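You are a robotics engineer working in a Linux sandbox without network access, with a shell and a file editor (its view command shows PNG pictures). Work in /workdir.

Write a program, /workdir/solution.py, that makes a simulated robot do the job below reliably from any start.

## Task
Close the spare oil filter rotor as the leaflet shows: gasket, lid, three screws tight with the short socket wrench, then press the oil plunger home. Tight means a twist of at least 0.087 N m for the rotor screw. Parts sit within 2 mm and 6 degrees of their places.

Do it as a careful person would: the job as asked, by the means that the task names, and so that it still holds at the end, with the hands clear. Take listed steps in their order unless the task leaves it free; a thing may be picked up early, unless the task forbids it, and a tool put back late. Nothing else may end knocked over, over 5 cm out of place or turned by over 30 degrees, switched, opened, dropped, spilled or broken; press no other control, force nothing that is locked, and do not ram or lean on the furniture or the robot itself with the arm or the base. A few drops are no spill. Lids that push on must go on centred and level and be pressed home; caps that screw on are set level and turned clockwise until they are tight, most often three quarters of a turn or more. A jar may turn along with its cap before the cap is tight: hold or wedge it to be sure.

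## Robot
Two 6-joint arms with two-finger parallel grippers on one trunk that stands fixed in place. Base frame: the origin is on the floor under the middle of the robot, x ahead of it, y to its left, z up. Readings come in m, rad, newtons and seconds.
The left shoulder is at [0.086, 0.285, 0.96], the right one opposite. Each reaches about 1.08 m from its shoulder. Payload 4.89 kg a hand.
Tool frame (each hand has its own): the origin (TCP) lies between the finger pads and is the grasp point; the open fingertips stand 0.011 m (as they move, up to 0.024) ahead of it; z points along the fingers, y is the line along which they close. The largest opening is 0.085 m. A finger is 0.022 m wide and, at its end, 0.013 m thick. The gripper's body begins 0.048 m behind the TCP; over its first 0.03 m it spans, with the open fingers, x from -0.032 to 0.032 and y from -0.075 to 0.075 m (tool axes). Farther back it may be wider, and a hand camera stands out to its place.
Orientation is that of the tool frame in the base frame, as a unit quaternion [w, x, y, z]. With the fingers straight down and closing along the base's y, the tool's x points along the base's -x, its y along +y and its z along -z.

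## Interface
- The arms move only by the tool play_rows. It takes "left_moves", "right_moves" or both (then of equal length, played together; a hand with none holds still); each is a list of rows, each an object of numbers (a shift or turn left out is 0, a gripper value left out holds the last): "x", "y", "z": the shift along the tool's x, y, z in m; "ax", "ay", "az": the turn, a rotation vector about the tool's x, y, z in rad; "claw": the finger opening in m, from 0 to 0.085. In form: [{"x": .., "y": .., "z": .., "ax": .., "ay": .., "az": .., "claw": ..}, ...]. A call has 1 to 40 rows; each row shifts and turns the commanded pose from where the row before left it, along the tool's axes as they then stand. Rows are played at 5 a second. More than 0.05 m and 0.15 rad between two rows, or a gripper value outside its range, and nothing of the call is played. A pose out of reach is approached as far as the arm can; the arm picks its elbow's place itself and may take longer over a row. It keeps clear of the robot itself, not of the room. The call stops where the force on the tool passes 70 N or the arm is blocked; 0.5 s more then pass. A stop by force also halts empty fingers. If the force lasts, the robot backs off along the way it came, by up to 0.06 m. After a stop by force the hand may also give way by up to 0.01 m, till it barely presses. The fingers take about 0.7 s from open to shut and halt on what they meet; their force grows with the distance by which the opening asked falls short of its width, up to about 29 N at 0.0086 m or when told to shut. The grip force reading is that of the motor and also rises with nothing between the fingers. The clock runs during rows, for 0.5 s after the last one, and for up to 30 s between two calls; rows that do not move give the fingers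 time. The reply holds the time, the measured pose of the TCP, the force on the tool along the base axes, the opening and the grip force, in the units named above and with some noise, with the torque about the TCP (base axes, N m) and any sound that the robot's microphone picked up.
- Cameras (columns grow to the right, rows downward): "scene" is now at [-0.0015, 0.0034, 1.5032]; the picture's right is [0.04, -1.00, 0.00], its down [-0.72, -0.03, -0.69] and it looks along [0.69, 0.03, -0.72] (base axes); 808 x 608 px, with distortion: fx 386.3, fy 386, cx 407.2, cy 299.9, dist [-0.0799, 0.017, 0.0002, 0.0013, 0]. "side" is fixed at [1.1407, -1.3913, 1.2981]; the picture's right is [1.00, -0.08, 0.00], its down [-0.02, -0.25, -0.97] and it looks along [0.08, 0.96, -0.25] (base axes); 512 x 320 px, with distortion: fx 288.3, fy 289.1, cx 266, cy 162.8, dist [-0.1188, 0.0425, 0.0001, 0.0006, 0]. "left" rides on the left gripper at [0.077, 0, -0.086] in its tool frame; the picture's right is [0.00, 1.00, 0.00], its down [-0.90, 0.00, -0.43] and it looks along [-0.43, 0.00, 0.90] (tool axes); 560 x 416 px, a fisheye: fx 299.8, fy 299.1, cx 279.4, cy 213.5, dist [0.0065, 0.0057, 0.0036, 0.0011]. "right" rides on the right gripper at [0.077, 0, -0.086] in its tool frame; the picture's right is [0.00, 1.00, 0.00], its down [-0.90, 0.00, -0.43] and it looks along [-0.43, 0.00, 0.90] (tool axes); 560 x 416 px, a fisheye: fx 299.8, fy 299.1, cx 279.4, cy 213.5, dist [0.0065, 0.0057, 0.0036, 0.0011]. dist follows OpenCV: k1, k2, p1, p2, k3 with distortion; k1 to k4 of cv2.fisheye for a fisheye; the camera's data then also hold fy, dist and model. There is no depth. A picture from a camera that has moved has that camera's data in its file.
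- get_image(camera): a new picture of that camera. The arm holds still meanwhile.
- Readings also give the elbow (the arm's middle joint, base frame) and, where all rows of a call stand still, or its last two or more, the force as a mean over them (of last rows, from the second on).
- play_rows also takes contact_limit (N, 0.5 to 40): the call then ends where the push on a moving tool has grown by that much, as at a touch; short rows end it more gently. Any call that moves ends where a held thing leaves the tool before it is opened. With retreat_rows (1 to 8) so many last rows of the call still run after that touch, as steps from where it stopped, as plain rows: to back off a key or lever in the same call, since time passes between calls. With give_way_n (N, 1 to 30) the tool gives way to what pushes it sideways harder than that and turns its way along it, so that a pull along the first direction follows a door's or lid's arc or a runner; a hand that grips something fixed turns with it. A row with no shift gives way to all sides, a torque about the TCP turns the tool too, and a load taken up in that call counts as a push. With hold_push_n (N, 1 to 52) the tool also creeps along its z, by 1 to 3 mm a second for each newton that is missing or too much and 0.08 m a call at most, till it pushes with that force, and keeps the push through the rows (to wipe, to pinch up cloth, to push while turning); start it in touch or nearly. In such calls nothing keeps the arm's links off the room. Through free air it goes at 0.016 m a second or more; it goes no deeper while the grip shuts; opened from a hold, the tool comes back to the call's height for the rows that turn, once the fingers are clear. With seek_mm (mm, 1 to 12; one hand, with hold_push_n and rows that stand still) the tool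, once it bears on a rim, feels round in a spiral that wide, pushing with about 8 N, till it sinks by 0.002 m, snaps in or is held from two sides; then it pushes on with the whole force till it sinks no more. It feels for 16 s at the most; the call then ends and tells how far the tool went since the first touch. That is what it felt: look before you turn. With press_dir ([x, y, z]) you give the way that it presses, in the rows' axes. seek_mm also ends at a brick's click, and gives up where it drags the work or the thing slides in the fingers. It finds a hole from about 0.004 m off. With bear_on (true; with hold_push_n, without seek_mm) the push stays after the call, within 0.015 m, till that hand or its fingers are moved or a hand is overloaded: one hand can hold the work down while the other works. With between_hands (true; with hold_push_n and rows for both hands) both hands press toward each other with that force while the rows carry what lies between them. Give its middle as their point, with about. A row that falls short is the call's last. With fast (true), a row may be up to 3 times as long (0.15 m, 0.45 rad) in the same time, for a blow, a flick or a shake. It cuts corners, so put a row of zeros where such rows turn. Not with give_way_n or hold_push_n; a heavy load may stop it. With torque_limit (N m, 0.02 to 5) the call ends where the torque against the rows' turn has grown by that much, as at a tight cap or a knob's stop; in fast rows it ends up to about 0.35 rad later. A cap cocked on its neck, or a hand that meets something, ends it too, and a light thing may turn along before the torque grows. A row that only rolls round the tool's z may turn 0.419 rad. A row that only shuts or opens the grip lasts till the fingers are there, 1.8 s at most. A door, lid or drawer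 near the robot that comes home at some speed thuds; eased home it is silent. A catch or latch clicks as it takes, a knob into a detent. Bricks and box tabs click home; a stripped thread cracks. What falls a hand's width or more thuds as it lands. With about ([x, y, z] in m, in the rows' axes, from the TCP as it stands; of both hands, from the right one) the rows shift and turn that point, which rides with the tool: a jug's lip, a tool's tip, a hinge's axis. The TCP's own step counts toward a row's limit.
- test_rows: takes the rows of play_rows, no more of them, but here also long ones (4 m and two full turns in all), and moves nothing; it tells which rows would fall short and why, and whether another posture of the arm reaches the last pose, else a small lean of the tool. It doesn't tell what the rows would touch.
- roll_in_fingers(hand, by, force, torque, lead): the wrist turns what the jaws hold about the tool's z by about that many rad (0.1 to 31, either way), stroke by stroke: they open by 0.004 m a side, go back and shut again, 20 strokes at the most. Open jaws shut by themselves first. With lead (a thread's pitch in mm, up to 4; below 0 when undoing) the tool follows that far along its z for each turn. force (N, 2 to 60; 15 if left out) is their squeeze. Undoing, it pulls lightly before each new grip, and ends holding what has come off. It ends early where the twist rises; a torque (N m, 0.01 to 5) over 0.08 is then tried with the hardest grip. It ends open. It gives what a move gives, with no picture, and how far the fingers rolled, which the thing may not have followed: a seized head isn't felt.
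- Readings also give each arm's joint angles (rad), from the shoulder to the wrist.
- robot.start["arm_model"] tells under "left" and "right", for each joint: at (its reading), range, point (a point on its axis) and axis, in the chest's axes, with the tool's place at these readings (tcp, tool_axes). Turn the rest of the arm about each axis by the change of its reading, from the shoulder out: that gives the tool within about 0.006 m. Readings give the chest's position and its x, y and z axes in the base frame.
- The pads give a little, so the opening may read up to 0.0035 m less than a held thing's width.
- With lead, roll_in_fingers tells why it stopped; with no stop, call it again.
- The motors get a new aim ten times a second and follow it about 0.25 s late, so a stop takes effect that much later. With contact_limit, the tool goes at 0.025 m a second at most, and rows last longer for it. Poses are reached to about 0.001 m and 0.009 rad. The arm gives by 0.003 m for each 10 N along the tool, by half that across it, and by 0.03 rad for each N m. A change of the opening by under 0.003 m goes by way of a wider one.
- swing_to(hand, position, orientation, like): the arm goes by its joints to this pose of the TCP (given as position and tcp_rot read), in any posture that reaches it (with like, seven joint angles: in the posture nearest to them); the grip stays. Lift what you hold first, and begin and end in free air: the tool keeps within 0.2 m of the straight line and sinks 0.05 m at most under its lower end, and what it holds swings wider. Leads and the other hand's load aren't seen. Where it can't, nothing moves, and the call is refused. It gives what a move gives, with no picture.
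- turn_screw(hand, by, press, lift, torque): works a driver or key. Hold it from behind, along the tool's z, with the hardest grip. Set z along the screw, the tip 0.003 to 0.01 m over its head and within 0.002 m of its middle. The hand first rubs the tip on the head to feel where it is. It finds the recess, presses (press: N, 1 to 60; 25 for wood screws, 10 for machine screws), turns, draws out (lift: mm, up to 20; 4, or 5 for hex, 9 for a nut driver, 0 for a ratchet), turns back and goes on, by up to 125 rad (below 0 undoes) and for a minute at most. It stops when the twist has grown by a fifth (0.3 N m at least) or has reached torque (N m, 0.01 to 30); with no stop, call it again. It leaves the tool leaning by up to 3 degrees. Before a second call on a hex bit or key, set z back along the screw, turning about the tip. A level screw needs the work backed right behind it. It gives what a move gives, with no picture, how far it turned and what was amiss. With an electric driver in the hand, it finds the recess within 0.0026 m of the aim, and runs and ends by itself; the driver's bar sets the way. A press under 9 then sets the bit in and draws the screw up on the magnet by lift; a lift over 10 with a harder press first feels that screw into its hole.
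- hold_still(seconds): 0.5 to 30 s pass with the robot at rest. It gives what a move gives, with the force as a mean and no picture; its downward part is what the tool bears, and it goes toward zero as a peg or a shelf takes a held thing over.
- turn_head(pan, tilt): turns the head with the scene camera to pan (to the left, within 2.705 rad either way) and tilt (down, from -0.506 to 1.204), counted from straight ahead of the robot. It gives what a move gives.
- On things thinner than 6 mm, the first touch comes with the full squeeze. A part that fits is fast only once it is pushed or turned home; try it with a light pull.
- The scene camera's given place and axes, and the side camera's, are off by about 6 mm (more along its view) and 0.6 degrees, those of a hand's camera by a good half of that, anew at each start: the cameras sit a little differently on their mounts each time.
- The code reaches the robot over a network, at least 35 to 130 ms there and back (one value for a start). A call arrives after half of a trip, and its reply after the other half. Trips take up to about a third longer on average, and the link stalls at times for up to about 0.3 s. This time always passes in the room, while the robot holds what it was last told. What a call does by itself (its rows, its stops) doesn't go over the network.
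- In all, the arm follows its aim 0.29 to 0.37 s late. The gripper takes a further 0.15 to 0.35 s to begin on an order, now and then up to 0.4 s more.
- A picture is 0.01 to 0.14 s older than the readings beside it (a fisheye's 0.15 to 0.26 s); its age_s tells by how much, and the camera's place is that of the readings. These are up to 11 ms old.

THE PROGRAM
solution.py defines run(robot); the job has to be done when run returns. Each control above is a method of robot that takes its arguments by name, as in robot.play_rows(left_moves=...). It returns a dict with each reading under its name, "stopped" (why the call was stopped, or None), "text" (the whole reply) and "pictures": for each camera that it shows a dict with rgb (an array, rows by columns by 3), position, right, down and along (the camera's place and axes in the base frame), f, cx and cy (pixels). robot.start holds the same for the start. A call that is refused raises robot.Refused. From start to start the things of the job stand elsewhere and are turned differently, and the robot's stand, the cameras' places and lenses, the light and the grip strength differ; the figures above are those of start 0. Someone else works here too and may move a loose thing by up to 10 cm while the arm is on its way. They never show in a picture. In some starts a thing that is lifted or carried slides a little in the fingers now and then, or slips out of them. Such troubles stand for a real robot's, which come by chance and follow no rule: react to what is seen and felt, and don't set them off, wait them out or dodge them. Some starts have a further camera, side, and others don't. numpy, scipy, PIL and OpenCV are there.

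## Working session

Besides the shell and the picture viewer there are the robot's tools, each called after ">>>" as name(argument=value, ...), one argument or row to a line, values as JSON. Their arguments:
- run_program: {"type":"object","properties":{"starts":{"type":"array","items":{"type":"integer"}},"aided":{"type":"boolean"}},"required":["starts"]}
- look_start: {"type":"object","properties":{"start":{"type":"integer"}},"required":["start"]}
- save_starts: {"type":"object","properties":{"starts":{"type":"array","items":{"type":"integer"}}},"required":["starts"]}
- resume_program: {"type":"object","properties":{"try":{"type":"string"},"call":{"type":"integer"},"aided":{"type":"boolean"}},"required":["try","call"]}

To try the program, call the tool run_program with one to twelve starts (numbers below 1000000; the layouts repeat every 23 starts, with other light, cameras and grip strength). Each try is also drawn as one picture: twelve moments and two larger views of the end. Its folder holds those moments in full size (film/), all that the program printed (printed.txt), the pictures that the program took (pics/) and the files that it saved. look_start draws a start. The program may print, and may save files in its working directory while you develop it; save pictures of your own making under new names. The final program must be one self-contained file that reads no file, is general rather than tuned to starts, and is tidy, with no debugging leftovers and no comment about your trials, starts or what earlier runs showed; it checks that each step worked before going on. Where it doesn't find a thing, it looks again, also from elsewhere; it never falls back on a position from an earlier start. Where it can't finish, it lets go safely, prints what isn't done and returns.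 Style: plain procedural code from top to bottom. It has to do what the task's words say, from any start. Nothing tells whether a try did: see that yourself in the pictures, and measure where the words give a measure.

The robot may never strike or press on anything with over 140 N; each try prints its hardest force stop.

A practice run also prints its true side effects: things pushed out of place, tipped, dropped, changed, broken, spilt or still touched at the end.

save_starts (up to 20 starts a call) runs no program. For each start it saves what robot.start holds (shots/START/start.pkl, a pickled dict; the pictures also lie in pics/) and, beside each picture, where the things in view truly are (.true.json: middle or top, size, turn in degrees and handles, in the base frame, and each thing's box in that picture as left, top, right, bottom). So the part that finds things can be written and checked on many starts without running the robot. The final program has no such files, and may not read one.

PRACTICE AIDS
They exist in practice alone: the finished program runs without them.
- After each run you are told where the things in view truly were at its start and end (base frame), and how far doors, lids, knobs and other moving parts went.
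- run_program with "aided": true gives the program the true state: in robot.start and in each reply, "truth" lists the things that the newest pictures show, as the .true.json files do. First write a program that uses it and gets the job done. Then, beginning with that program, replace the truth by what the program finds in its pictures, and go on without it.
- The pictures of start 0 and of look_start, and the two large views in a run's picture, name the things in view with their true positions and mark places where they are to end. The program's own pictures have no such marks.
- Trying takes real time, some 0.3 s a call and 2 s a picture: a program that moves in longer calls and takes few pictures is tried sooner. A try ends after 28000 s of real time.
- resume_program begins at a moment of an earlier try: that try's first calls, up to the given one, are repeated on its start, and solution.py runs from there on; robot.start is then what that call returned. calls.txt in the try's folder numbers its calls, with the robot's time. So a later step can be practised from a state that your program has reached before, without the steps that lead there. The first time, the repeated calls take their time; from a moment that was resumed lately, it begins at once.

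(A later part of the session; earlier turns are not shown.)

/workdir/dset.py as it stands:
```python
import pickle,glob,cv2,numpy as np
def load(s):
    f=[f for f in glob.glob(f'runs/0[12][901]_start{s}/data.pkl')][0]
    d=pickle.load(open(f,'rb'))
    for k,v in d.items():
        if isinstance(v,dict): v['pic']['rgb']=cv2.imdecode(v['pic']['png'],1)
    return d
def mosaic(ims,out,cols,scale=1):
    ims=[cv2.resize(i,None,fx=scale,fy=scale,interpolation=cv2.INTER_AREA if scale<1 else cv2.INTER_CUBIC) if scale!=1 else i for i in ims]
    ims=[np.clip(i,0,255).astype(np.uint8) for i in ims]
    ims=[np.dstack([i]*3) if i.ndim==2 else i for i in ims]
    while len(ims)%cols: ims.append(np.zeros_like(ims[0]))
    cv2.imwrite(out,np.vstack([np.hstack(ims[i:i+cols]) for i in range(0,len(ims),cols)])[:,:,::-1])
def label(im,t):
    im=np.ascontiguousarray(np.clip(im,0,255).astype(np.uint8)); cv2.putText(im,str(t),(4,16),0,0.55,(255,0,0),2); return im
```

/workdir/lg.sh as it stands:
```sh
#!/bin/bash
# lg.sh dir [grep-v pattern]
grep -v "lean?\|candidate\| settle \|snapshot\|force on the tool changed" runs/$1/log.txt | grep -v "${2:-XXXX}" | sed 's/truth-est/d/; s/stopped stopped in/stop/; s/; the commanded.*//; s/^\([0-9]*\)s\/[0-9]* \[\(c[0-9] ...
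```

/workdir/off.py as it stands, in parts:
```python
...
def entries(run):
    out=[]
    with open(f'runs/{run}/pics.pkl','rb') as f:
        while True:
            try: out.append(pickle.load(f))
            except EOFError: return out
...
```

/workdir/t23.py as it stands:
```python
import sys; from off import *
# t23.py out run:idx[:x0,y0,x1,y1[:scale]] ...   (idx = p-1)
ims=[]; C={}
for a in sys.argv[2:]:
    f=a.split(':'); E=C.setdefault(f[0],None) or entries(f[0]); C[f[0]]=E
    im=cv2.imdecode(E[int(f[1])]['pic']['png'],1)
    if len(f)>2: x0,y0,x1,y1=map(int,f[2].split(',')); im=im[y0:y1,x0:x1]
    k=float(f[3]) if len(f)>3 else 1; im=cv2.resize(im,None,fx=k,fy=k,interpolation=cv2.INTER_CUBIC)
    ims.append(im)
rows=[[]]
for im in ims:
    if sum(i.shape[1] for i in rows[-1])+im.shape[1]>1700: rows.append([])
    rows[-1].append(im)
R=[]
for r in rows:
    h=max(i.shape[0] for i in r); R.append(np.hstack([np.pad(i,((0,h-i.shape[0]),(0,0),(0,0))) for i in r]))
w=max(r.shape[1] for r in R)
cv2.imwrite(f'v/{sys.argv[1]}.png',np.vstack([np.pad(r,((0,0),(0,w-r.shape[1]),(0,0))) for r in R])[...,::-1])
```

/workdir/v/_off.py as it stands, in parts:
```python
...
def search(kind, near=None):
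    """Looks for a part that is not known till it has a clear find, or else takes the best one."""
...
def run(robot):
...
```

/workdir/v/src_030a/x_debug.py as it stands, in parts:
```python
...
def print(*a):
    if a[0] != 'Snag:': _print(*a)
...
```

```bash
cd /workdir; cat > ev.sh <<'E'
#!/bin/bash
# ev.sh run...: the unusual events
for r in "$@"; do echo "== $r"; ./lg.sh $r "plan \|torque\|stroke\| set d\|in hole\| before d\|still_there\|laid\|in hand\| done\|done \|rotor\|calibrate\|inspected\|plunger down\|hub\|mouth" | grep -v "shut screw [789]\.\|shut gasket 7[34]\|shut lid 20\|shut wrench 8\|shut plunger 14\|touch [a-z]* \[0.0,0.0\] \[[^,]*,[^,]*,-\?[01]\.\|stop row" | cut -d' ' -f2- | sed 's/check //; s/ screw / /' | cut -c1-110; done
E
chmod +x ev.sh; ./ev.sh 030_start47 030_start68 030_start61 030_start62
```

```text
== 030_start47
c52p22 gasket before d [0.17,-1.26,0.25] tilt 0 yaw -65.0 25.3 [0.725,0.23,0.753]
c73p24 gasket set d [0.38,-1.13,0.25] tilt 1 yaw 148.0 -1.3 [0.784,0.07,0.793]
c77p25 lid before d [-0.16,-1.65,0.25] tilt 0 yaw 107.0 77.0 [0.837,0.197,0.752]
c92p27 SNAG fit_lid the lid's holes are not in line
c100p28 lid before d [0.12,-0.77,0.25] tilt 0 yaw 146.0 -4.5 [0.785,0.071,0.8]
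c113p30 gasket set d [0.11,-0.53,0.25] tilt 0 yaw 150.0 -0.3 [0.785,0.071,0.793]
c121p31 touch lid [0.0,0.0] [-0.92,-1.6,3.21]
c126p32 lid set d [-0.15,-1.6,0.25] tilt 0 yaw 150.0 0.2 [0.784,0.07,0.8]
c130p33 before d [-0.19,-1.38,0.15] tilt 0 yaw -30.0 0.0 [0.674,0.155,0.748]
c148p34 SNAG fit_screws a does not stand in its hole
c165p38 before d [0.28,-1.62,0.15] tilt 0 yaw -81.0 0.0 [0.722,-0.229,0.748]
c183p38 touch [0.0,0.0] [0.82,0.06,4.9]
c187p38 touch [-0.25,0.0] [-0.26,-1.19,-0.1]
c190p39 set d [-0.01,-1.21,0.15] tilt 0 yaw -104.0 0.0 [0.813,0.07,0.8]
c194p40 before d [0.39,-1.1,0.15] tilt 0 yaw 143.0 0.0 [0.674,0.038,0.748]
c211p40 touch [0.0,0.0] [2.32,-0.21,6.0]
c217p41 set d [-0.03,-1.48,0.15] tilt 0 yaw 75.0 0.0 [0.771,0.094,0.8]
c250p55 search [0.9219,0.0319,0.7424] [-0.67,0.67,0.33] 0.5224 False
c250p55 found d [0.39,-1.15,-0.92] tilt 71 yaw -162.0 -135.0 [0.917,0.036,0.744]
c253p56 before d [0.49,-1.05,-0.92] tilt 71 yaw -162.0 -146.5 [0.917,0.036,0.744]
c257p56 shut 11.2 [0.29,0.52,-0.36]
c260p56 SNAG fit_screws stopped in row 5 (left hand): the held thing left the tool
c293p65 search [0.6775,0.083,0.7469] [0.38,-0.91,-0.17] 0.5996 False
c293p65 found d [-0.47,-0.9,-0.53] tilt 102 yaw 26.0 22.5 [0.68,0.075,0.745]
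c296p66 before d [-0.18,-0.93,-0.53] tilt 102 yaw 26.0 27.1 [0.68,0.075,0.745]
c300p66 shut 4.3 [0.47,-0.73,0.22]
c307p68 inspect [-1.61,0.0,-1.91] 1.1786 0.6
c320p68 handed over 0.0076
c326p70 inspect [1.25,-0.01,1.44] -0.4911 0.49
c334p71 set d [-0.0,-0.98,0.15] tilt 0 yaw 0.0 0.0 [0.771,0.046,0.8]
c338p72 wrench before d [0.13,-0.93,0.0] tilt 0 yaw 0.0 89.5 [0.85,-0.13,0.807]
c350p74 inspect wrench [1.51,0.01,2.04] 0.2947 0.29
c564p77 touch wrench [0.0,0.0] [-1.42,-0.66,33.76]
c566p77 touch wrench [0.0,0.0] [0.57,0.44,33.66]
c568p77 touch wrench [-0.25,-0.25] [-0.13,-0.26,33.66]
c572p77 touch wrench [-0.5,0.75] [-0.23,0.54,33.56]
c574p77 touch wrench [0.75,-0.75] [1.31,-0.76,33.56]
c578p77 touch wrench [0.0,-1.25] [-0.09,-1.46,-0.64]
c581p78 wrench set d [-0.47,-1.17,0.0] tilt 0 yaw 5.0 89.5 [0.849,-0.13,0.807]
c585p79 plunger before d [0.65,-1.61,0.0] tilt 0 yaw -108.0 0.0 [0.802,-0.216,0.751]
c590p79 shut plunger 15.2 [-0.04,0.69,-0.17]
c598p79 sound ['heard: snap']
c604p80 plunger pressed True -0.7
c606p81 plunger set d [-0.01,-1.22,-0.0] tilt 0 yaw -77.0 30.0 [0.785,0.07,0.813]
c609p81 end
== 030_start68
c52p22 gasket before d [-1.16,0.0,0.25] tilt 0 yaw -65.0 24.6 [0.675,0.08,0.753]
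c73p24 gasket set d [-0.37,-0.16,0.25] tilt 0 yaw 30.0 -0.2 [0.735,-0.08,0.793]
c77p25 lid before d [-0.07,-0.18,0.25] tilt 0 yaw -167.0 43.8 [0.795,0.156,0.752]
c83p25 sound ['heard: thud']
c83p25 SNAG fit_lid stopped in row 7 (left hand): the held thing left the tool
c121p39 search lid [0.7739,0.0696,0.74] [0.0,0.0,1.0] 0.7349 False
c121p39 lid found d [-0.87,0.36,0.25] tilt 0 yaw 165.0 14.3 [0.773,0.07,0.752]
c124p40 lid before d [-0.72,0.18,0.25] tilt 0 yaw 165.0 14.6 [0.773,0.07,0.752]
c134p40 sound ['heard: thud']
c134p40 SNAG fit_lid stopped in row 8 (left hand): the held thing left the tool
c149p43 search gasket [0.7359,-0.0801,0.792] [0.0,0.0,1.0] 0.6399 False
c149p43 gasket found d [-0.88,0.05,0.25] tilt 0 yaw 30.0 0.0 [0.735,-0.08,0.793]
c152p44 gasket set d [-0.77,-0.44,0.25] tilt 0 yaw 30.0 -0.2 [0.735,-0.08,0.793]
c185p58 search lid [0.7435,0.1307,0.74] [0.0,0.0,1.0] 0.7201 False
c185p58 lid found d [-0.54,0.29,0.25] tilt 0 yaw 149.0 -1.7 [0.743,0.131,0.752]
c188p59 lid before d [-0.21,0.23,0.25] tilt 0 yaw 149.0 -1.4 [0.743,0.131,0.752]
c198p60 gasket set d [-0.91,-0.26,0.25] tilt 0 yaw 30.0 -0.2 [0.735,-0.08,0.793]
c210p62 lid set d [-0.43,-0.71,0.25] tilt 0 yaw 150.0 -0.5 [0.735,-0.081,0.8]
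c214p63 before d [-1.01,-0.47,0.15] tilt 0 yaw 29.0 0.0 [0.623,-0.083,0.748]
c228p64 set d [-0.73,0.02,0.15] tilt 0 yaw 16.0 0.0 [0.763,-0.08,0.8]
c232p65 before d [-1.32,0.55,0.15] tilt 0 yaw -166.0 0.0 [0.769,-0.382,0.748]
c249p66 set d [-0.79,-0.34,0.15] tilt 0 yaw -167.0 0.0 [0.721,-0.056,0.8]
c253p67 before d [-0.92,-0.09,0.15] tilt 0 yaw -142.0 0.0 [0.752,-0.209,0.748]
c267p68 set d [-0.67,0.16,0.15] tilt 0 yaw 1.0 0.0 [0.721,-0.104,0.8]
c271p69 wrench before d [-0.36,0.23,0.0] tilt 0 yaw 0.0 87.8 [0.8,-0.28,0.807]
c283p71 inspect wrench [-0.59,0.0,1.47] 0.442 0.3
c487p74 touch wrench [0.0,0.0] [0.13,-0.04,33.93]
c491p74 touch wrench [-0.75,-0.25] [-1.39,1.17,25.94]
c497p74 touch wrench [-0.75,-0.5] [-0.57,-0.34,29.07]
c502p74 touch wrench [0.25,1.0] [0.53,0.46,26.03]
c508p74 touch wrench [0.5,-1.0] [0.3,-0.18,26.16]
c514p74 touch wrench [-0.25,1.0] [-0.21,0.47,6.34]
c517p75 wrench set d [-0.6,0.31,0.0] tilt 0 yaw 2.0 87.8 [0.8,-0.28,0.807]
c521p76 plunger before d [0.2,0.17,0.0] tilt 0 yaw 21.0 0.0 [0.647,-0.359,0.751]
c535p76 touch plunger [0.0,0.0] [0.69,0.24,8.9]
c538p76 touch plunger [-0.5,0.0] [-0.81,0.07,0.6]
c543p77 sound ['heard: snap']
c544p77 plunger pressed True -0.5
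c546p78 plunger set d [-0.73,-0.06,-0.0] tilt 0 yaw 21.0 14.9 [0.735,-0.08,0.813]
c549p78 end
== 030_start61
c52p22 gasket before d [-0.25,0.16,0.25] tilt 0 yaw -65.0 25.6 [0.675,0.08,0.753]
c68p24 gasket set d [-0.71,0.26,0.25] tilt 0 yaw 30.0 -0.7 [0.735,-0.08,0.793]
c72p25 lid before d [-1.36,0.34,0.25] tilt 0 yaw -151.0 58.7 [0.872,0.12,0.752]
c87p27 lid set d [-1.27,0.5,0.25] tilt 0 yaw 150.0 -0.3 [0.735,-0.08,0.8]
c91p28 before d [-0.96,0.49,0.15] tilt 0 yaw -7.0 0.0 [0.714,-0.241,0.748]
c102p28 touch [0.0,0.0] [-0.91,0.36,2.8]
c104p28 SNAG fit_screws stopped in row 1 (right hand): the held thing left the tool
c119p31 set d [-0.86,0.35,0.15] tilt 0 yaw 10.0 0.0 [0.763,-0.08,0.8]
c122p32 before d [-0.36,-0.15,0.15] tilt 0 yaw 92.0 0.0 [0.717,-0.201,0.748]
c140p33 set d [-0.87,0.09,0.15] tilt 0 yaw 91.0 0.0 [0.721,-0.056,0.8]
c144p34 before d [-0.14,-0.25,0.15] tilt 0 yaw -146.0 0.0 [0.655,-0.146,0.748]
c160p35 set d [-0.86,0.59,0.15] tilt 0 yaw -137.0 0.0 [0.721,-0.104,0.8]
c164p36 wrench before d [-0.68,0.88,0.0] tilt 0 yaw 0.0 89.5 [0.8,-0.28,0.807]
c176p38 inspect wrench [-1.58,-0.01,10.95] 0.5893 0.38
c360p41 touch wrench [0.0,0.0] [-0.04,0.73,35.77]
c363p41 touch wrench [0.0,-0.5] [1.17,-0.7,35.77]
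c368p41 touch wrench [-0.25,-0.25] [0.19,-0.8,35.67]
c370p41 touch wrench [-0.75,0.0] [-0.6,0.48,27.89]
c372p41 touch wrench [0.75,0.25] [0.34,0.69,27.88]
c374p41 touch wrench [-0.75,-0.5] [-0.67,0.28,27.79]
c380p41 touch wrench [-0.75,-0.75] [-0.81,-0.77,28.02]
c388p43 inspect wrench [-2.41,0.01,0.28] -1.768 0.39
c393p43 touch wrench [0.0,0.0] [1.08,1.01,35.31]
c395p43 touch wrench [0.0,0.0] [-1.09,-0.49,35.31]
c397p43 touch wrench [0.0,0.0] [0.28,0.31,35.61]
c401p43 touch wrench [0.25,-0.75] [0.21,-0.62,35.6]
c404p43 touch wrench [-0.75,0.75] [-0.68,0.97,-0.58]
c407p44 wrench set d [-0.87,0.65,0.0] tilt 0 yaw 4.0 89.5 [0.8,-0.28,0.807]
c411p45 plunger before d [-0.89,0.72,0.0] tilt 0 yaw -159.0 0.0 [0.643,-0.383,0.751]
c422p45 sound ['heard: snap']
c428p46 plunger pressed True -0.7
c430p47 plunger set d [-0.86,0.34,-0.0] tilt 0 yaw -129.0 30.0 [0.735,-0.08,0.813]
c433p47 end
== 030_start62
c52p22 gasket before d [0.79,-0.02,0.25] tilt 0 yaw -65.0 25.3 [0.725,0.28,0.753]
c72p25 gasket set d [0.82,-0.04,0.25] tilt 0 yaw 151.0 0.8 [0.785,0.12,0.793]
c76p26 lid before d [1.53,0.33,0.25] tilt 0 yaw -173.0 37.3 [0.832,0.26,0.752]
c91p28 SNAG fit_lid the lid's holes are not in line
c99p29 lid before d [0.43,0.16,0.25] tilt 0 yaw 146.0 -3.9 [0.785,0.12,0.8]
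c107p30 gasket set d [0.53,0.18,0.25] tilt 0 yaw 151.0 0.4 [0.785,0.12,0.793]
c116p32 lid set d [1.08,-0.34,0.25] tilt 0 yaw 150.0 -0.5 [0.786,0.119,0.8]
c120p33 before d [0.99,0.12,0.15] tilt 0 yaw -72.0 0.0 [0.705,0.112,0.748]
c133p34 set d [0.64,-0.02,0.15] tilt 0 yaw -73.0 0.0 [0.813,0.12,0.8]
c137p35 before d [1.02,0.53,0.15] tilt 0 yaw 92.0 0.0 [0.739,-0.144,0.748]
c151p36 set d [0.64,0.24,0.15] tilt 0 yaw -136.0 0.0 [0.771,0.096,0.8]
c155p37 before d [0.8,0.67,0.15] tilt 0 yaw 130.0 0.0 [0.869,0.027,0.748]
c169p38 set d [0.65,-0.26,0.15] tilt 0 yaw 91.0 0.0 [0.771,0.144,0.8]
c173p39 wrench before d [-0.17,-0.11,0.0] tilt 0 yaw 0.0 90.0 [0.85,-0.08,0.807]
c184p41 inspect wrench [0.76,0.0,-0.04] -0.442 0.32
c337p44 touch wrench [0.0,0.0] [-0.11,-0.43,35.45]
c340p44 touch wrench [0.25,0.5] [0.51,0.66,27.74]
c344p44 touch wrench [-0.75,0.5] [0.13,0.49,27.75]
c350p44 touch wrench [-1.0,0.25] [-0.06,0.21,31.16]
c354p44 touch wrench [1.0,-0.5] [1.05,-0.54,-0.26]
c357p45 wrench set d [1.15,-1.06,0.0] tilt 0 yaw 7.0 90.0 [0.85,-0.081,0.807]
c361p46 plunger before d [0.89,-0.39,0.0] tilt 0 yaw 48.0 0.0 [0.847,0.178,0.751]
c375p46 touch plunger [0.0,0.0] [0.36,0.36,8.32]
c379p46 sound ['heard: snap']
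c379p46 touch plunger [-0.5,-0.25] [0.44,0.61,-0.53]
c385p47 plunger pressed True -0.6
c387p48 plunger set d [1.64,-0.01,-0.0] tilt 0 yaw 3.0 -45.0 [0.786,0.12,0.813]
c390p48 end
```

```bash
cd /workdir; for r in $(cd runs; ls -d 02[3-8]*); do grep -h "touch wrench\|wrench in\|put_wrench\|hub" runs/$r/log.txt | cut -d' ' -f4- | sed 's/touch wrench //' | tr '\n' ';' | cut -c1-330 | sed "s/^/$r /"; done | grep ';' ; grep -n "def put_wrench_back" -A22 v/src_029/g_wrench.py; grep -n "^HOLES" -A3 v/src_029/f_steps.py;  grep -n "def feel_in" -A25 v/src_029/f_steps.py
```

```text
023_start2 check wrench in hand truth-est [0.3,-0.02,-0.1] tilt 0 yaw 69.0 156.8 [0.699,-0.018,0.923];
023_start3 check wrench in hand truth-est [0.85,0.35,0.61] tilt 0 yaw 71.0 157.2 [0.7,-0.021,0.923];
026_start10 check wrench inspected truth-est [-0.77,-1.14,1.23] tilt 45 yaw -89.0 -0.5 [0.74,-0.027,0.919];check wrench inspected truth-est [-1.12,14.71,-16.78] tilt 46 yaw 0.0 90.0 [0.738,-0.027,0.921];check wrench inspected truth-est [-0.18,-0.48,1.53] tilt 45 yaw -83.0 0.3 [0.736,-0.022,0.915];check wrench inspected truth-est [-1.53,15.7
026_start11 check wrench inspected truth-est [-1.14,-1.99,0.93] tilt 45 yaw -89.0 0.2 [0.645,0.142,0.92];check wrench inspected truth-est [-0.5,14.02,-15.26] tilt 45 yaw 0.0 89.7 [0.645,0.141,0.92];check wrench inspected truth-est [-0.63,-2.07,2.02] tilt 45 yaw -83.0 -0.1 [0.643,0.144,0.917];check wrench inspected truth-est [-0.64,13.81,-14
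026_start12 check wrench inspected truth-est [-1.32,-0.84,1.6] tilt 45 yaw -89.0 0.4 [0.691,0.007,0.921];check wrench inspected truth-est [0.48,15.16,-15.43] tilt 45 yaw 0.0 89.9 [0.692,0.007,0.921];[0.0,0.0] [-0.03,-0.13,34.94];[-0.25,0.75] [-0.06,1.09,26.05];hub [-0.55,0.88,0.0] 0.4387;done put_wrench_back;
026_start13 check wrench inspected truth-est [-0.28,-1.71,1.58] tilt 45 yaw -92.0 -0.1 [0.693,0.005,0.921];check wrench inspected truth-est [-0.74,14.54,-15.51] tilt 45 yaw -1.0 89.7 [0.693,0.007,0.92];check wrench inspected truth-est [6.17,-1.12,1.88] tilt 45 yaw -97.0 -4.5 [0.699,0.005,0.922];check wrench inspected truth-est [-1.2,12.87,-
026_start4 check wrench inspected truth-est [0.27,-2.02,1.79] tilt 45 yaw -90.0 0.1 [0.644,0.142,0.921];check wrench inspected truth-est [1.68,15.16,-15.1] tilt 45 yaw 0.0 89.5 [0.645,0.142,0.92];check wrench inspected truth-est [7.57,-3.11,0.53] tilt 45 yaw -84.0 -4.2 [0.649,0.14,0.919];check wrench inspected truth-est [1.54,13.41,-15.5] 
026_start6 check wrench inspected truth-est [-1.24,-0.79,1.29] tilt 45 yaw -89.0 0.2 [0.645,0.09,0.921];check wrench inspected truth-est [-0.51,14.59,-16.57] tilt 45 yaw 0.0 89.7 [0.644,0.091,0.92];check wrench inspected truth-est [-4.71,-1.3,1.64] tilt 45 yaw -83.0 2.6 [0.639,0.099,0.912];check wrench inspected truth-est [-1.19,16.19,-14.
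026_start7 check wrench inspected truth-est [-0.69,-0.96,0.63] tilt 45 yaw -87.0 -0.3 [0.756,0.029,0.92];check wrench inspected truth-est [-0.38,15.39,-16.32] tilt 45 yaw 2.0 89.9 [0.756,0.032,0.92];check wrench inspected truth-est [-2.51,-0.27,0.78] tilt 45 yaw -84.0 0.9 [0.753,0.037,0.912];check wrench inspected truth-est [-0.4,16.02,-16
028_start46 check wrench inspected truth-est [-0.08,-1.34,1.97] tilt 45 yaw -88.0 0.0 [0.728,-0.027,0.92];[0.0,0.0] [-0.3,0.49,26.62];[0.25,-0.5] [0.59,-0.49,-1.08];hub [1.16,0.46,0.0] 0.3428;done put_wrench_back;
028_start49 check wrench inspected truth-est [-0.26,-1.17,1.36] tilt 45 yaw -87.0 -0.3 [0.645,0.044,0.92];[0.0,0.0] [0.43,-0.23,33.97];[-0.5,0.25] [-0.51,-0.71,33.97];[-0.25,0.5] [-0.1,0.35,33.97];[0.75,0.75] [0.71,1.6,33.87];[-1.0,0.5] [-0.88,0.39,-1.74];hub [0.9,0.16,0.0] 0.4231;done put_wrench_back;
028_start53 check wrench inspected truth-est [-0.35,-2.09,1.18] tilt 45 yaw -84.0 0.0 [0.758,0.037,0.912];[0.0,0.0] [-0.33,0.62,34.24];[0.25,-0.5] [-0.03,-0.2,34.12];[1.0,0.0] [0.97,-0.45,34.34];[-1.0,-0.5] [-0.96,-0.44,34.34];[0.75,0.75] [2.11,1.06,34.22];[0.75,0.75] [1.13,0.46,34.34];[0.0,-1.25] [-0.18,-1.24,34.24];check wrench inspected 
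028_start55 check wrench inspected truth-est [-0.06,-1.06,0.44] tilt 45 yaw -85.0 0.1 [0.696,0.1,0.912];[0.0,0.0] [1.19,-0.71,35.41];[0.0,0.0] [0.3,0.74,27.22];[-0.25,-0.25] [0.35,0.91,27.65];[-0.25,-0.25] [0.22,0.21,29.41];[-0.5,-0.5] [0.06,0.34,27.66];[-0.5,-0.5] [0.14,-0.32,27.81];[-1.0,0.0] [-0.87,0.22,-0.29];hub [-0.78,-0.11,0.0] 0.429
028_start59 check wrench inspected truth-est [-0.82,-1.15,0.89] tilt 45 yaw -90.0 0.0 [0.693,0.009,0.92];[0.0,0.0] [-0.04,-0.5,34.79];[0.0,0.5] [0.26,0.7,26.69];[-0.75,0.25] [-0.73,0.41,26.69];[1.0,-0.25] [0.2,1.02,29.45];[1.0,-0.25] [0.25,0.94,26.93];[1.0,-0.25] [0.17,0.75,29.33];[1.0,-0.25] [0.2,0.7,30.15];check wrench inspected truth-est
028_start64 check wrench inspected truth-est [1.23,-1.64,1.98] tilt 45 yaw -90.0 0.1 [0.69,-0.041,0.921];[0.0,0.0] [-0.09,-0.87,25.38];[0.0,0.25] [0.31,-0.42,25.39];[-0.25,0.5] [-0.26,0.65,28.7];[1.0,0.5] [0.71,0.06,-0.53];hub [1.07,0.27,0.0] 0.4222;done put_wrench_back;
103:def put_wrench_back():
104-    origin, axes = state["block"]
105-    hand = pick_up("wrench", [])
106-    seat = insert(hand, [[(origin, axes), (origin, turn(UP * np.pi) @ axes)]])
107-    wrench = release(hand, seat)
108-    hub, _, fit = match(wrench["views"], LOOKS["wrench hub"], [seat], 0.008, 0.0003)
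109-    note("hub", (hub - origin) * 1e3, fit)  #D
110-    if fit < LEAST_FIT["wrench"]:
111-        raise Snag("the wrench does not stand in its block")
112-    record(wrench)
154:HOLES = {"lid": (0.004, 0.002, 2.5), "screw": (0.0047, 0.0027, 2.5), "plunger": (0.01, 0.005, 10.0),
155-         "wrench": (0.036, 0.016, 5.0)}
156-OFFSETS = lattice(*[np.arange(-0.003, 0.0031, 0.00025)] * 2, [0.0])[:, :, 0]
157-
195:def feel_in(hand, seat):
196-    """Seeks a hole by light touches, each where it is likeliest; returns whether the held part went in."""
197-    depth, inside, force = HOLES[state["held"][hand]["kind"]]
198-    height, odds = pose_in(hand)[0][2], np.exp(-(gap(OFFSETS, 0.0) / 0.0013) ** 2)
199-    for _ in range(7):
200-        offset = OFFSETS.reshape(-1, 3)[ndimage.gaussian_filter(odds, 2).argmax()]
201-        aim(hand, at_height(seat[0] + offset, height), seat[1])
202-        proud = lower(hand, seat[0][2] - 0.002, force) - seat[0][2]
203-        note("touch", state["held"][hand]["kind"], offset[:2] * 1e3, (pose_in(hand)[0] - seat[0]) * 1e3)  #D
204-        if proud < inside:
205-            return True
206-        if proud > 1.1 * depth + 0.001:
207-            break
208-        odds *= 1 - 0.9 * (gap(seat[0] + OFFSETS, pose_in(hand)[0]) < 0.0007)
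209-        height = seat[0][2] + proud + 0.003
210-    position, axes = pose(hand)
211-    move(hand, position + 0.02 * UP, axes)
212-    return False
213-
214-
215-def insert(hand, seats):
216-    """Puts the held part into the hole at one of the seats; returns that seat."""
217-    kind = state["held"][hand]["kind"]
218-    for _ in range(3):
219-        seat = carry(hand, seats, HOLES[kind][0] + 0.018)
220-        if feel_in(hand, seat):grep: runs/024_start0/log.txt: No such file or directory
```

```bash
cd /workdir; awk '/\[c77 /,/\[c148 /' runs/030_start47/log.txt | grep -v "candidate\|lean" | cut -d' ' -f2- | cut -c1-150 | grep -v "stopped stopped.*changed"; echo; awk '/\[c76 /,/\[c91 /' runs/030_start62/log.txt | cut -d' ' -f2- | cut -c1-150 | grep -v "stopped stopped.*changed"
```

```text
[c77 p25] still_there lid [0.3,-0.13] 0.62
[c77 p25] check lid before truth-est [-0.16,-1.65,0.25] tilt 0 yaw 107.0 77.0 [0.837,0.197,0.752]
[c80 p25] settle 0 [-0.24,-0.05,0.19] [2.59,1.13,-1.26]
[c81 p25] shut lid 20.3 [-0.07,0.13,-0.01]
[c85 p26] in hand lid [-1.19,0.81,0.0] -0.2865 0.409
[c85 p26] check lid in hand truth-est [-0.52,-1.15,0.25] tilt 1 yaw 150.0 119.6 [0.785,0.071,0.824]
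[c88 p26] settle 2 [0.3,0.68,0.31] [2.0,0.03,-1.49]
[c89 p26] touch lid [0.0,0.0] [-0.4,0.24,1.79]
[c92 p27] laid lid [-0.23,0.61] -4.45 0.58
[c92 p27] check lid laid truth-est [0.22,-0.83,0.25] tilt 0 yaw 146.0 -4.5 [0.785,0.071,0.8]
[c92 p27] SNAG fit_lid the lid's holes are not in line
[c97 p27] plan lid left fit room 7.3 tool [-1.0,0.08,0.0] [0.0,0.0,-1.0]
[c100 p28] still_there lid [0.17,-0.08] 0.56
[c100 p28] check lid before truth-est [0.12,-0.77,0.25] tilt 0 yaw 146.0 -4.5 [0.785,0.071,0.8]
[c103 p28] settle 0 [-0.22,0.77,0.29] [2.0,-0.08,-2.16]
[c104 p28] shut lid 20.4 [-0.4,-1.04,-0.0]
[c108 p29] laid gasket [-0.03,0.18] -2.73 0.61
[c108 p29] check gasket laid truth-est [0.02,-1.4,0.25] tilt 0 yaw 148.0 -2.8 [0.785,0.07,0.793]
[c113 p30] laid gasket [-0.12,0.31] -0.27 0.6
[c113 p30] check gasket laid truth-est [0.11,-0.53,0.25] tilt 0 yaw 150.0 -0.3 [0.785,0.071,0.793]
[c113 p30] check gasket set truth-est [0.11,-0.53,0.25] tilt 0 yaw 150.0 -0.3 [0.785,0.071,0.793]
[c117 p31] in hand lid [-0.35,1.01,-0.01] -4.5264 0.462
[c117 p31] check lid in hand truth-est [-0.4,-1.36,-0.15] tilt 1 yaw 145.0 -4.6 [0.788,0.073,0.822]
[c120 p31] settle 2 [-0.21,-0.2,-0.11] [-5.9,1.3,-3.53]
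[c121 p31] touch lid [0.0,0.0] [-0.92,-1.6,3.21]
[c122 p31] settle 0 [0.18,-0.13,0.41] [4.1,1.69,-3.52]
[c123 p31] touch lid [0.0,0.0] [-0.98,0.2,0.3]
[c126 p32] laid lid [-0.86,0.37] 0.19 0.6
[c126 p32] check lid laid truth-est [-0.15,-1.6,0.25] tilt 0 yaw 150.0 0.2 [0.784,0.07,0.8]
[c126 p32] check lid set truth-est [-0.15,-1.6,0.25] tilt 0 yaw 150.0 0.2 [0.784,0.07,0.8]
[c126 p32] done fit_lid
[c126 p32] plan screw right fit room 31.8 tool [-1.0,0.0,0.0] [0.0,0.0,-1.0]
[c126 p32] plan screw left fit room 38.2 tool [-0.97,0.26,0.0] [0.0,0.0,-1.0]
[c126 p32] plan screw left fit room 15.3 tool [-1.0,0.0,0.0] [0.0,0.0,-1.0]
[c130 p33] still_there screw [0.32,-0.74] 0.57
[c130 p33] check screw before truth-est [-0.19,-1.38,0.15] tilt 0 yaw -30.0 0.0 [0.674,0.155,0.748]
[c135 p33] settle 2 [-0.11,0.28,-0.1] [-4.0,4.0,-2.0]
[c136 p33] shut screw 9.2 [-0.21,-0.18,0.0]
[c139 p33] settle 1 [-0.31,-0.12,-0.1] [1.04,-3.86,1.62]
[c140 p33] shut screw 8.0 [-0.33,-0.05,-0.2]
[c144 p33] settle 0 [0.19,-0.46,0.1] [6.21,1.2,0.57]
[c145 p33] touch screw [0.0,0.0] [-1.19,0.16,1.8]
[c148 p34] in hole? [0.43,0.53] 0.19 1.08

[c76 p26] still_there lid [-0.07,0.26] 0.55
[c76 p26] check lid before truth-est [1.53,0.33,0.25] tilt 0 yaw -173.0 37.3 [0.832,0.26,0.752]
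[c80 p26] settle 1 [0.17,0.17,-0.01] [6.96,-1.87,-2.62]
[c81 p26] shut lid 20.2 [0.3,-0.11,-0.1]
[c85 p27] in hand lid [-0.66,0.36,0.0] -0.9167 0.389
[c85 p27] check lid in hand truth-est [0.79,-0.26,0.65] tilt 1 yaw 149.0 -0.9 [0.786,0.121,0.823]
[c87 p27] settle 1 [0.03,-0.45,-0.5] [0.02,2.0,8.22]
[c88 p27] touch lid [0.0,0.0] [0.67,0.08,0.1]
[c91 p28] laid lid [0.25,-0.23] -3.86 0.61
```

```bash
cd /workdir; cat > t32.py <<'E'
import re,glob,numpy as np,collections
D=collections.defaultdict(list)
for f in sorted(glob.glob('runs/02[68]*/log.txt')+glob.glob('runs/03*/log.txt')):
    last=None
    for l in open(f):
        m=re.search(r'settle (\d) (\[.*?\]) (\[.*?\])',l)
        if m: last=np.array(eval(m[2]))
        m=re.search(r'touch (\w+) (\[.*?\]) (\[.*?\])',l)
        if m and last is not None:
            o,p=np.array(eval(m[2])),np.array(eval(m[3])); first=not o.any()
            free=p[2]<-1.5 or m[1]=='screw' and p[2]<2.7
            D[m[1],first,bool(free)].append(np.r_[p[:2]-o+last[:2],p[:2]-o,p[2]])
for k,v in sorted(D.items()):
    v=np.array(v); print(k,len(v),'drift rms',np.sqrt((v[:,:2]**2).mean(0)).round(2),'mean',v[:,:2].mean(0).round(2),'off rms',np.sqrt((v[:,2:4]**2).mean(0)).round(2))
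print(np.sort(np.array(D['screw',True,True]+D['screw',False,True])[:,4]).round(1)); print(np.sort(np.array(D['screw',True,False]+D['screw',False,False])[:,4]).round(1))
E
python3 t32.py; grep -h "play_rows" runs/030_start47/calls.txt | head -0; sed -n 1,3p runs/030_start47/printed.txt
```

```text
('lid', False, False) 2 drift rms [0.45 0.21] mean [ 0.45 -0.09] off rms [0.67 0.22]
('lid', True, False) 36 drift rms [0.82 0.65] mean [ 0.05 -0.03] off rms [0.77 0.66]
('plunger', False, False) 23 drift rms [0.64 0.58] mean [-0.22  0.05] off rms [0.56 0.61]
('plunger', True, False) 21 drift rms [0.7  0.88] mean [ 0.3  -0.13] off rms [0.76 0.86]
('screw', False, False) 19 drift rms [0.38 0.6 ] mean [0.05 0.07] off rms [0.41 0.62]
('screw', False, True) 8 drift rms [0.68 0.67] mean [-0.05  0.29] off rms [0.53 0.68]
('screw', True, False) 43 drift rms [0.86 0.75] mean [ 0.04 -0.19] off rms [0.82 0.81]
('screw', True, True) 64 drift rms [0.57 0.77] mean [-0.08  0.1 ] off rms [0.62 0.73]
('wrench', False, False) 93 drift rms [0.45 0.42] mean [ 0.08 -0.05] off rms [0.47 0.51]
('wrench', False, True) 1 drift rms [0.11 0.02] mean [-0.11  0.02] off rms [0.12 0.11]
('wrench', True, False) 45 drift rms [0.92 0.77] mean [0.11 0.1 ] off rms [0.9  0.68]
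[-3.2 -1.4 -0.9 -0.8 -0.6 -0.5 -0.4 -0.3 -0.3 -0.2 -0.2 -0.2 -0.2 -0.2
 -0.2 -0.2 -0.2 -0.1 -0.1 -0.1 -0.1 -0.1 -0.1 -0.1 -0.1 -0.1 -0.1  0.
 -0.  -0.   0.1  0.1  0.1  0.1  0.1  0.2  0.2  0.2  0.2  0.2  0.2  0.3
  0.3  0.4  0.4  0.4  0.4  0.4  0.5  0.6  0.7  0.8  0.8  0.9  0.9  0.9
  1.1  1.2  1.2  1.4  1.5  1.6  1.6  1.6  1.6  1.7  1.8  1.8  2.1  2.1
  2.4  2.4]
[ 2.8  2.9  3.6  3.7  3.9  4.1  4.1  4.2  4.2  4.2  4.3  4.3  4.4  4.4
  4.5  4.6  4.7  4.7  4.7  4.7  4.8  4.8  4.9  4.9  5.   5.2  5.2  5.2
  5.3  5.3  5.3  5.4  5.4  5.6  5.6  5.7  5.7  5.7  5.7  5.7  5.8  6.
  6.1  6.2  6.3  6.5  6.7  6.8  7.2  8.   8.1 11.5 12.4 12.8 13.1 13.3
 13.3 13.5 15.8 16.4 16.5 16.6]
The rotor is closed.
3 snags
```

```bash
cd /workdir; python3 t23.py a 030_start47:32 030_start47:33 030_start47:34 030_start47:35; python3 - <<'E'
from off import *
E=entries('030_start47')
for i in (32,33,34,35,36,37):
    print(i,[(t['centre'],t['tilt']) for t in E[i]['truth'] if 'screw' in t['name']])
E
sed -n 140,150p runs/030_start47/calls.txt
```

```text
32 [([0.722, -0.229, 0.748], 0), ([0.674, 0.038, 0.748], 0), ([0.674, 0.155, 0.748], 0)]
33 [([0.722, -0.229, 0.748], 0), ([0.674, 0.038, 0.748], 0), ([0.917, 0.036, 0.744], 71)]
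34 [([0.674, 0.038, 0.748], 0), ([0.917, 0.036, 0.744], 71)]
35 [([0.722, -0.229, 0.748], 0), ([0.674, 0.038, 0.748], 0)]
36 [([0.674, 0.038, 0.748], 0), ([0.917, 0.036, 0.744], 71)]
37 [([0.722, -0.229, 0.748], 0), ([0.674, 0.038, 0.748], 0), ([0.917, 0.036, 0.744], 71)]
140 240.0 s play_rows
141 241.9 s play_rows
142 244.2 s play_rows
143 245.7 s play_rows
144 246.9 s play_rows
145 252.3 s play_rows
146 253.7 s play_rows
147 255.0 s play_rows
148 255.1 s get_image
149 256.7 s hold_still
150 258.0 s play_rows
```

View /workdir/v/a.png

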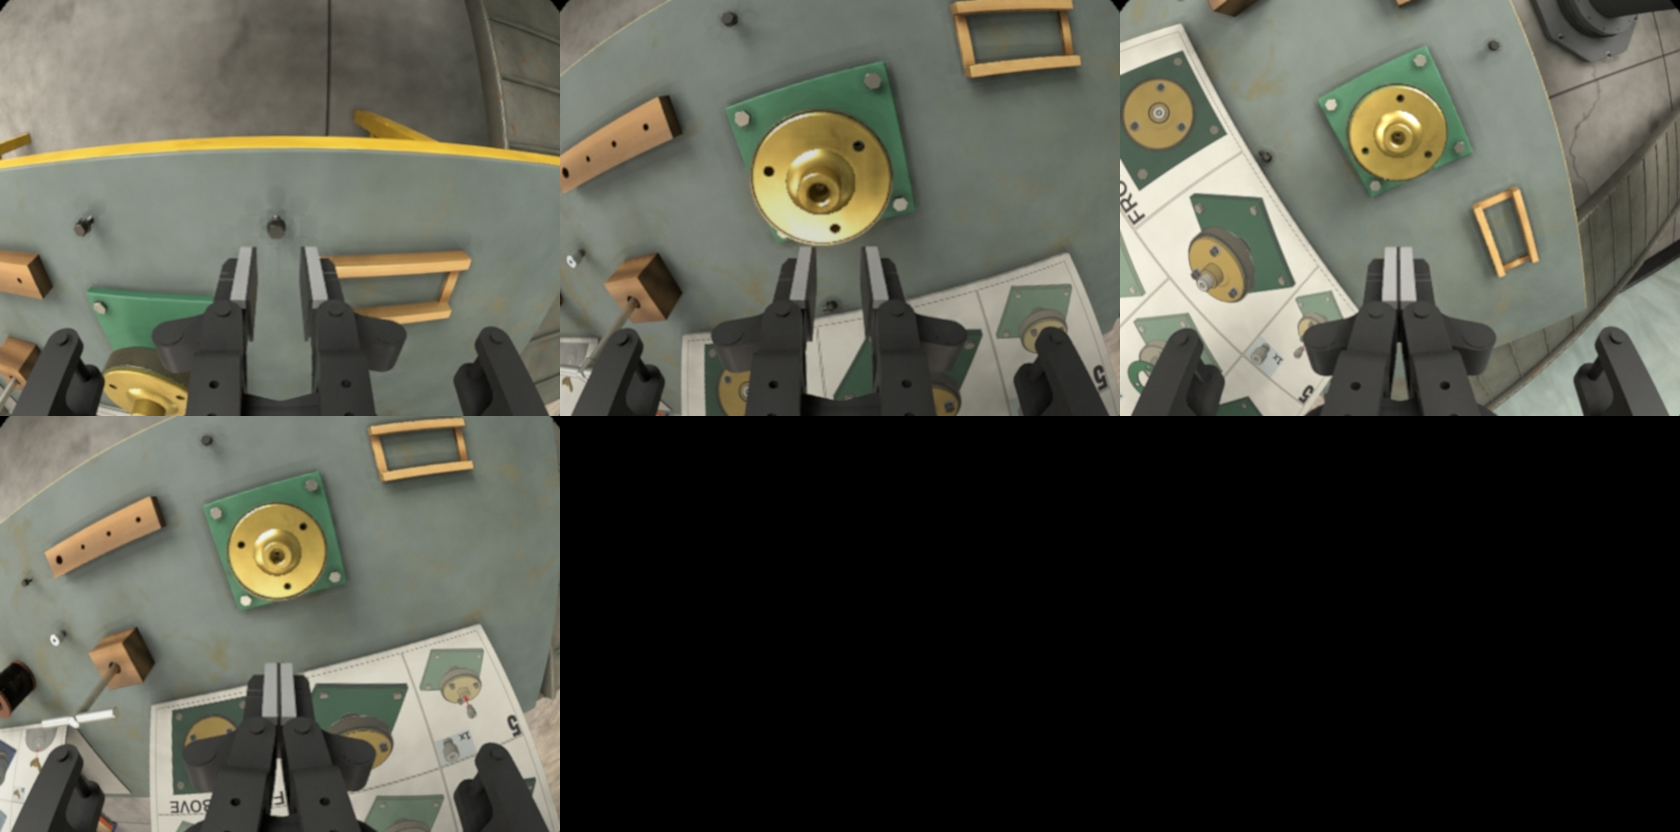

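```bash
cd /workdir; grep -h "DROP screw\|DROP plunger" runs/029*/log.txt | cut -d' ' -f5- | cut -c1-110; echo; for f in runs/02[68]*/log.txt runs/030*/log.txt; do grep -B6 "SNAG.*left the" $f | grep "SNAG\|shut" | cut -d' ' -f1,2,4- | sed 's/stopped in//; s/the held.*//; s/SNAG//' | cut -c1-60 | tr '\n' '|' | sed "s|^|${f:5:11} |;s/$/\n/"; done
```

```text
screw 28 from [-115.0,67.0] to ('[-110.0,64.0]', 0.748, 0)
screw 32 from [-19.0,21.0] to ('[-9.0,143.0]', 0.744, 71)
plunger 40 from [-10.0,-46.0] to ('[26.0,-201.0]', 0.747, 90)
screw 28 from [-61.0,29.0] to ('[-66.0,32.0]', 0.748, 0)
screw 32 from [-7.0,-115.0] to ('[27.0,-145.0]', 0.744, 71)
screw 36 from [-45.0,6.0] to ('[-53.0,159.0]', 0.745, 100)
plunger 40 from [-21.0,-207.0] to ('[-11.0,-228.0]', 0.748, 90)
screw 32 from [8.0,10.0] to ('[90.0,56.0]', 0.748, 180)
screw 40 from [11.0,-76.0] to ('[-27.0,-140.0]', 0.745, 95)
plunger 48 from [-11.0,-85.0] to ('[-15.0,-64.0]', 0.751, 180)
screw 62 from [-4.0,-76.0] to ('[-45.0,-90.0]', 0.745, 100)
screw 66 from [8.0,-92.0] to ('[-1.0,-109.0]', 0.744, 71)
plunger 71 from [-56.0,5.0] to ('[-78.0,64.0]', 0.748, 90)
screw 28 from [-25.0,-50.0] to ('[-270.0,8.0]', 0.004, 71)
screw 32 from [-39.0,12.0] to ('[-155.0,181.0]', 0.005, 102)
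screw 36 from [44.0,-29.0] to ('[35.0,-43.0]', 0.753, 102)
plunger 40 from [-7.0,-54.0] to ('[-14.0,-194.0]', 0.748, 90)
screw 70 from [-9.0,-214.0] to ('[-12.0,-218.0]', 0.748, 0)
screw 74 from [-76.0,-21.0] to ('[-69.0,-34.0]', 0.744, 71)
screw 78 from [-14.0,-89.0] to ('[-15.0,-90.0]', 0.748, 0)
plunger 82 from [-19.0,-71.0] to ('[23.0,-150.0]', 0.748, 90)
screw 66 from [-100.0,75.0] to ('[-103.0,71.0]', 0.748, 0)
screw 70 from [-29.0,-30.0] to ('[-75.0,-36.0]', 0.744, 71)
screw 74 from [17.0,-40.0] to ('[120.0,11.0]', 0.745, 100)
plunger 78 from [-51.0,-25.0] to ('[2.0,-86.0]', 0.751, 0)
screw 29 from [-18.0,14.0] to ('[-14.0,17.0]', 0.805, 0)
screw 33 from [30.0,2.0] to ('[24.0,4.0]', 0.801, 70)
screw 37 from [-25.0,-32.0] to ('[-16.0,-63.0]', 0.744, 71)
plunger 41 from [-5.0,-22.0] to ('[27.0,-207.0]', 0.747, 77)
screw 47 from [-51.0,118.0] to ('[-45.0,79.0]', 0.745, 97)
screw 51 from [-8.0,-80.0] to ('[1.0,-79.0]', 0.748, 0)
screw 59 from [-46.0,23.0] to ('[-39.0,-116.0]', 0.745, 102)
plunger 63 from [18.0,-34.0] to ('[-71.0,344.0]', 0.748, 90)
screw 28 from [-8.0,-25.0] to ('[-11.0,-28.0]', 0.805, 0)
screw 32 from [-36.0,-11.0] to ('[-25.0,-42.0]', 0.753, 100)
screw 36 from [-36.0,-19.0] to ('[-25.0,-24.0]', 0.805, 0)
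plunger 40 from [-18.0,-81.0] to ('[-21.0,-78.0]', 0.748, 90)
screw 62 from [66.0,-1.0] to ('[63.0,3.0]', 0.748, 0)
screw 66 from [9.0,-48.0] to ('[40.0,-95.0]', 0.744, 70)
screw 70 from [-20.0,-162.0] to ('[-22.0,-153.0]', 0.748, 0)
screw 70 from [-62.0,5.0] to ('[-73.0,-11.0]', 0.745, 100) ('[-89.0,44.0]', 0.745, 100)
screw 74 from [57.0,-22.0] to ('[80.0,-34.0]', 0.748, 180)
plunger 78 from [3.0,-75.0] to ('[18.0,-86.0]', 0.748, 90)

026_start11 94s/187 [c57 shut gasket 73.7 [-0.31,0.06,-0.3]|98s/192 [c59  fit_gasket  row 12 (left hand): |130s/231 [c82 shut gasket 73.6 [-0.62,-0.38,-0.2]|132s/234 [c83  fit_gasket  row 5 (left hand): |199s/312 [c129 shut lid 20.7 [0.14,0.41,-0.21]|204s/317 [c131  fit_lid  row 8 (left hand): |235s/356 [c153 shut lid 20.6 [-0.76,0.43,-0.71]|237s/358 [c154  fit_lid  row 5 (left hand): |
026_start6/ 212s/374 [c136 shut screw 9.3 [0.76,0.21,0.7]|224s/388 [c142  fit_screws  row 2 (right hand): |
028_start46 218s/377 [c138 shut screw 9.1 [-0.25,1.02,-0.34]|232s/392 [c144  fit_screws  row 2 (right hand): |
028_start49 120s/267 [c77 shut lid 20.6 [-0.58,-0.14,-0.01]|122s/270 [c78  fit_lid  row 5 (left hand): |155s/318 [c101 shut lid 20.6 [0.55,0.04,-0.31]|157s/319 [c102  fit_lid  row 5 (left hand): |
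028_start56 93s/217 [c56 shut gasket 74.3 [0.53,0.43,-0.5]|98s/224 [c58  fit_gasket  row 15 (left hand): |
028_start59 204s/365 [c132 shut screw 9.3 [0.09,-0.44,-0.7]|216s/379 [c138  fit_screws  row 2 (left hand): |
028_start62 236s/392 [c151  fit_screws the screw has left the fingers|
028_start64 259s/453 [c157  fit_screws  row 2 (right hand): |
028_start68 131s/247 [c80 shut lid 20.7 [0.69,-0.07,-0.51]|135s/251 [c82  fit_lid  row 7 (left hand): |304s/468 [c181 shut screw 9.1 [0.47,0.19,0.03]|309s/473 [c183  fit_screws  row 11 (right hand): |
030_start47 450s/573 [c260  fit_screws  row 5 (left hand): |
030_start56 237s/298 [c142 shut screw 8.2 [0.27,-0.26,0.5]|241s/303 [c144  fit_screws  row 8 (right hand): |
030_start58 264s/315 [c159  fit_screws  row 2 (left hand): |
030_start61 163s/209 [c96 shut screw 8.1 [-0.24,0.69,0.2]|178s/227 [c104  fit_screws  row 1 (right hand): |
030_start68 135s/183 [c81 shut lid 20.5 [-0.67,0.22,0.3]|139s/186 [c83  fit_lid  row 7 (left hand): |221s/286 [c132 shut lid 20.3 [0.17,0.64,-0.01]|225s/290 [c134  fit_lid  row 8 (left hand): |
```

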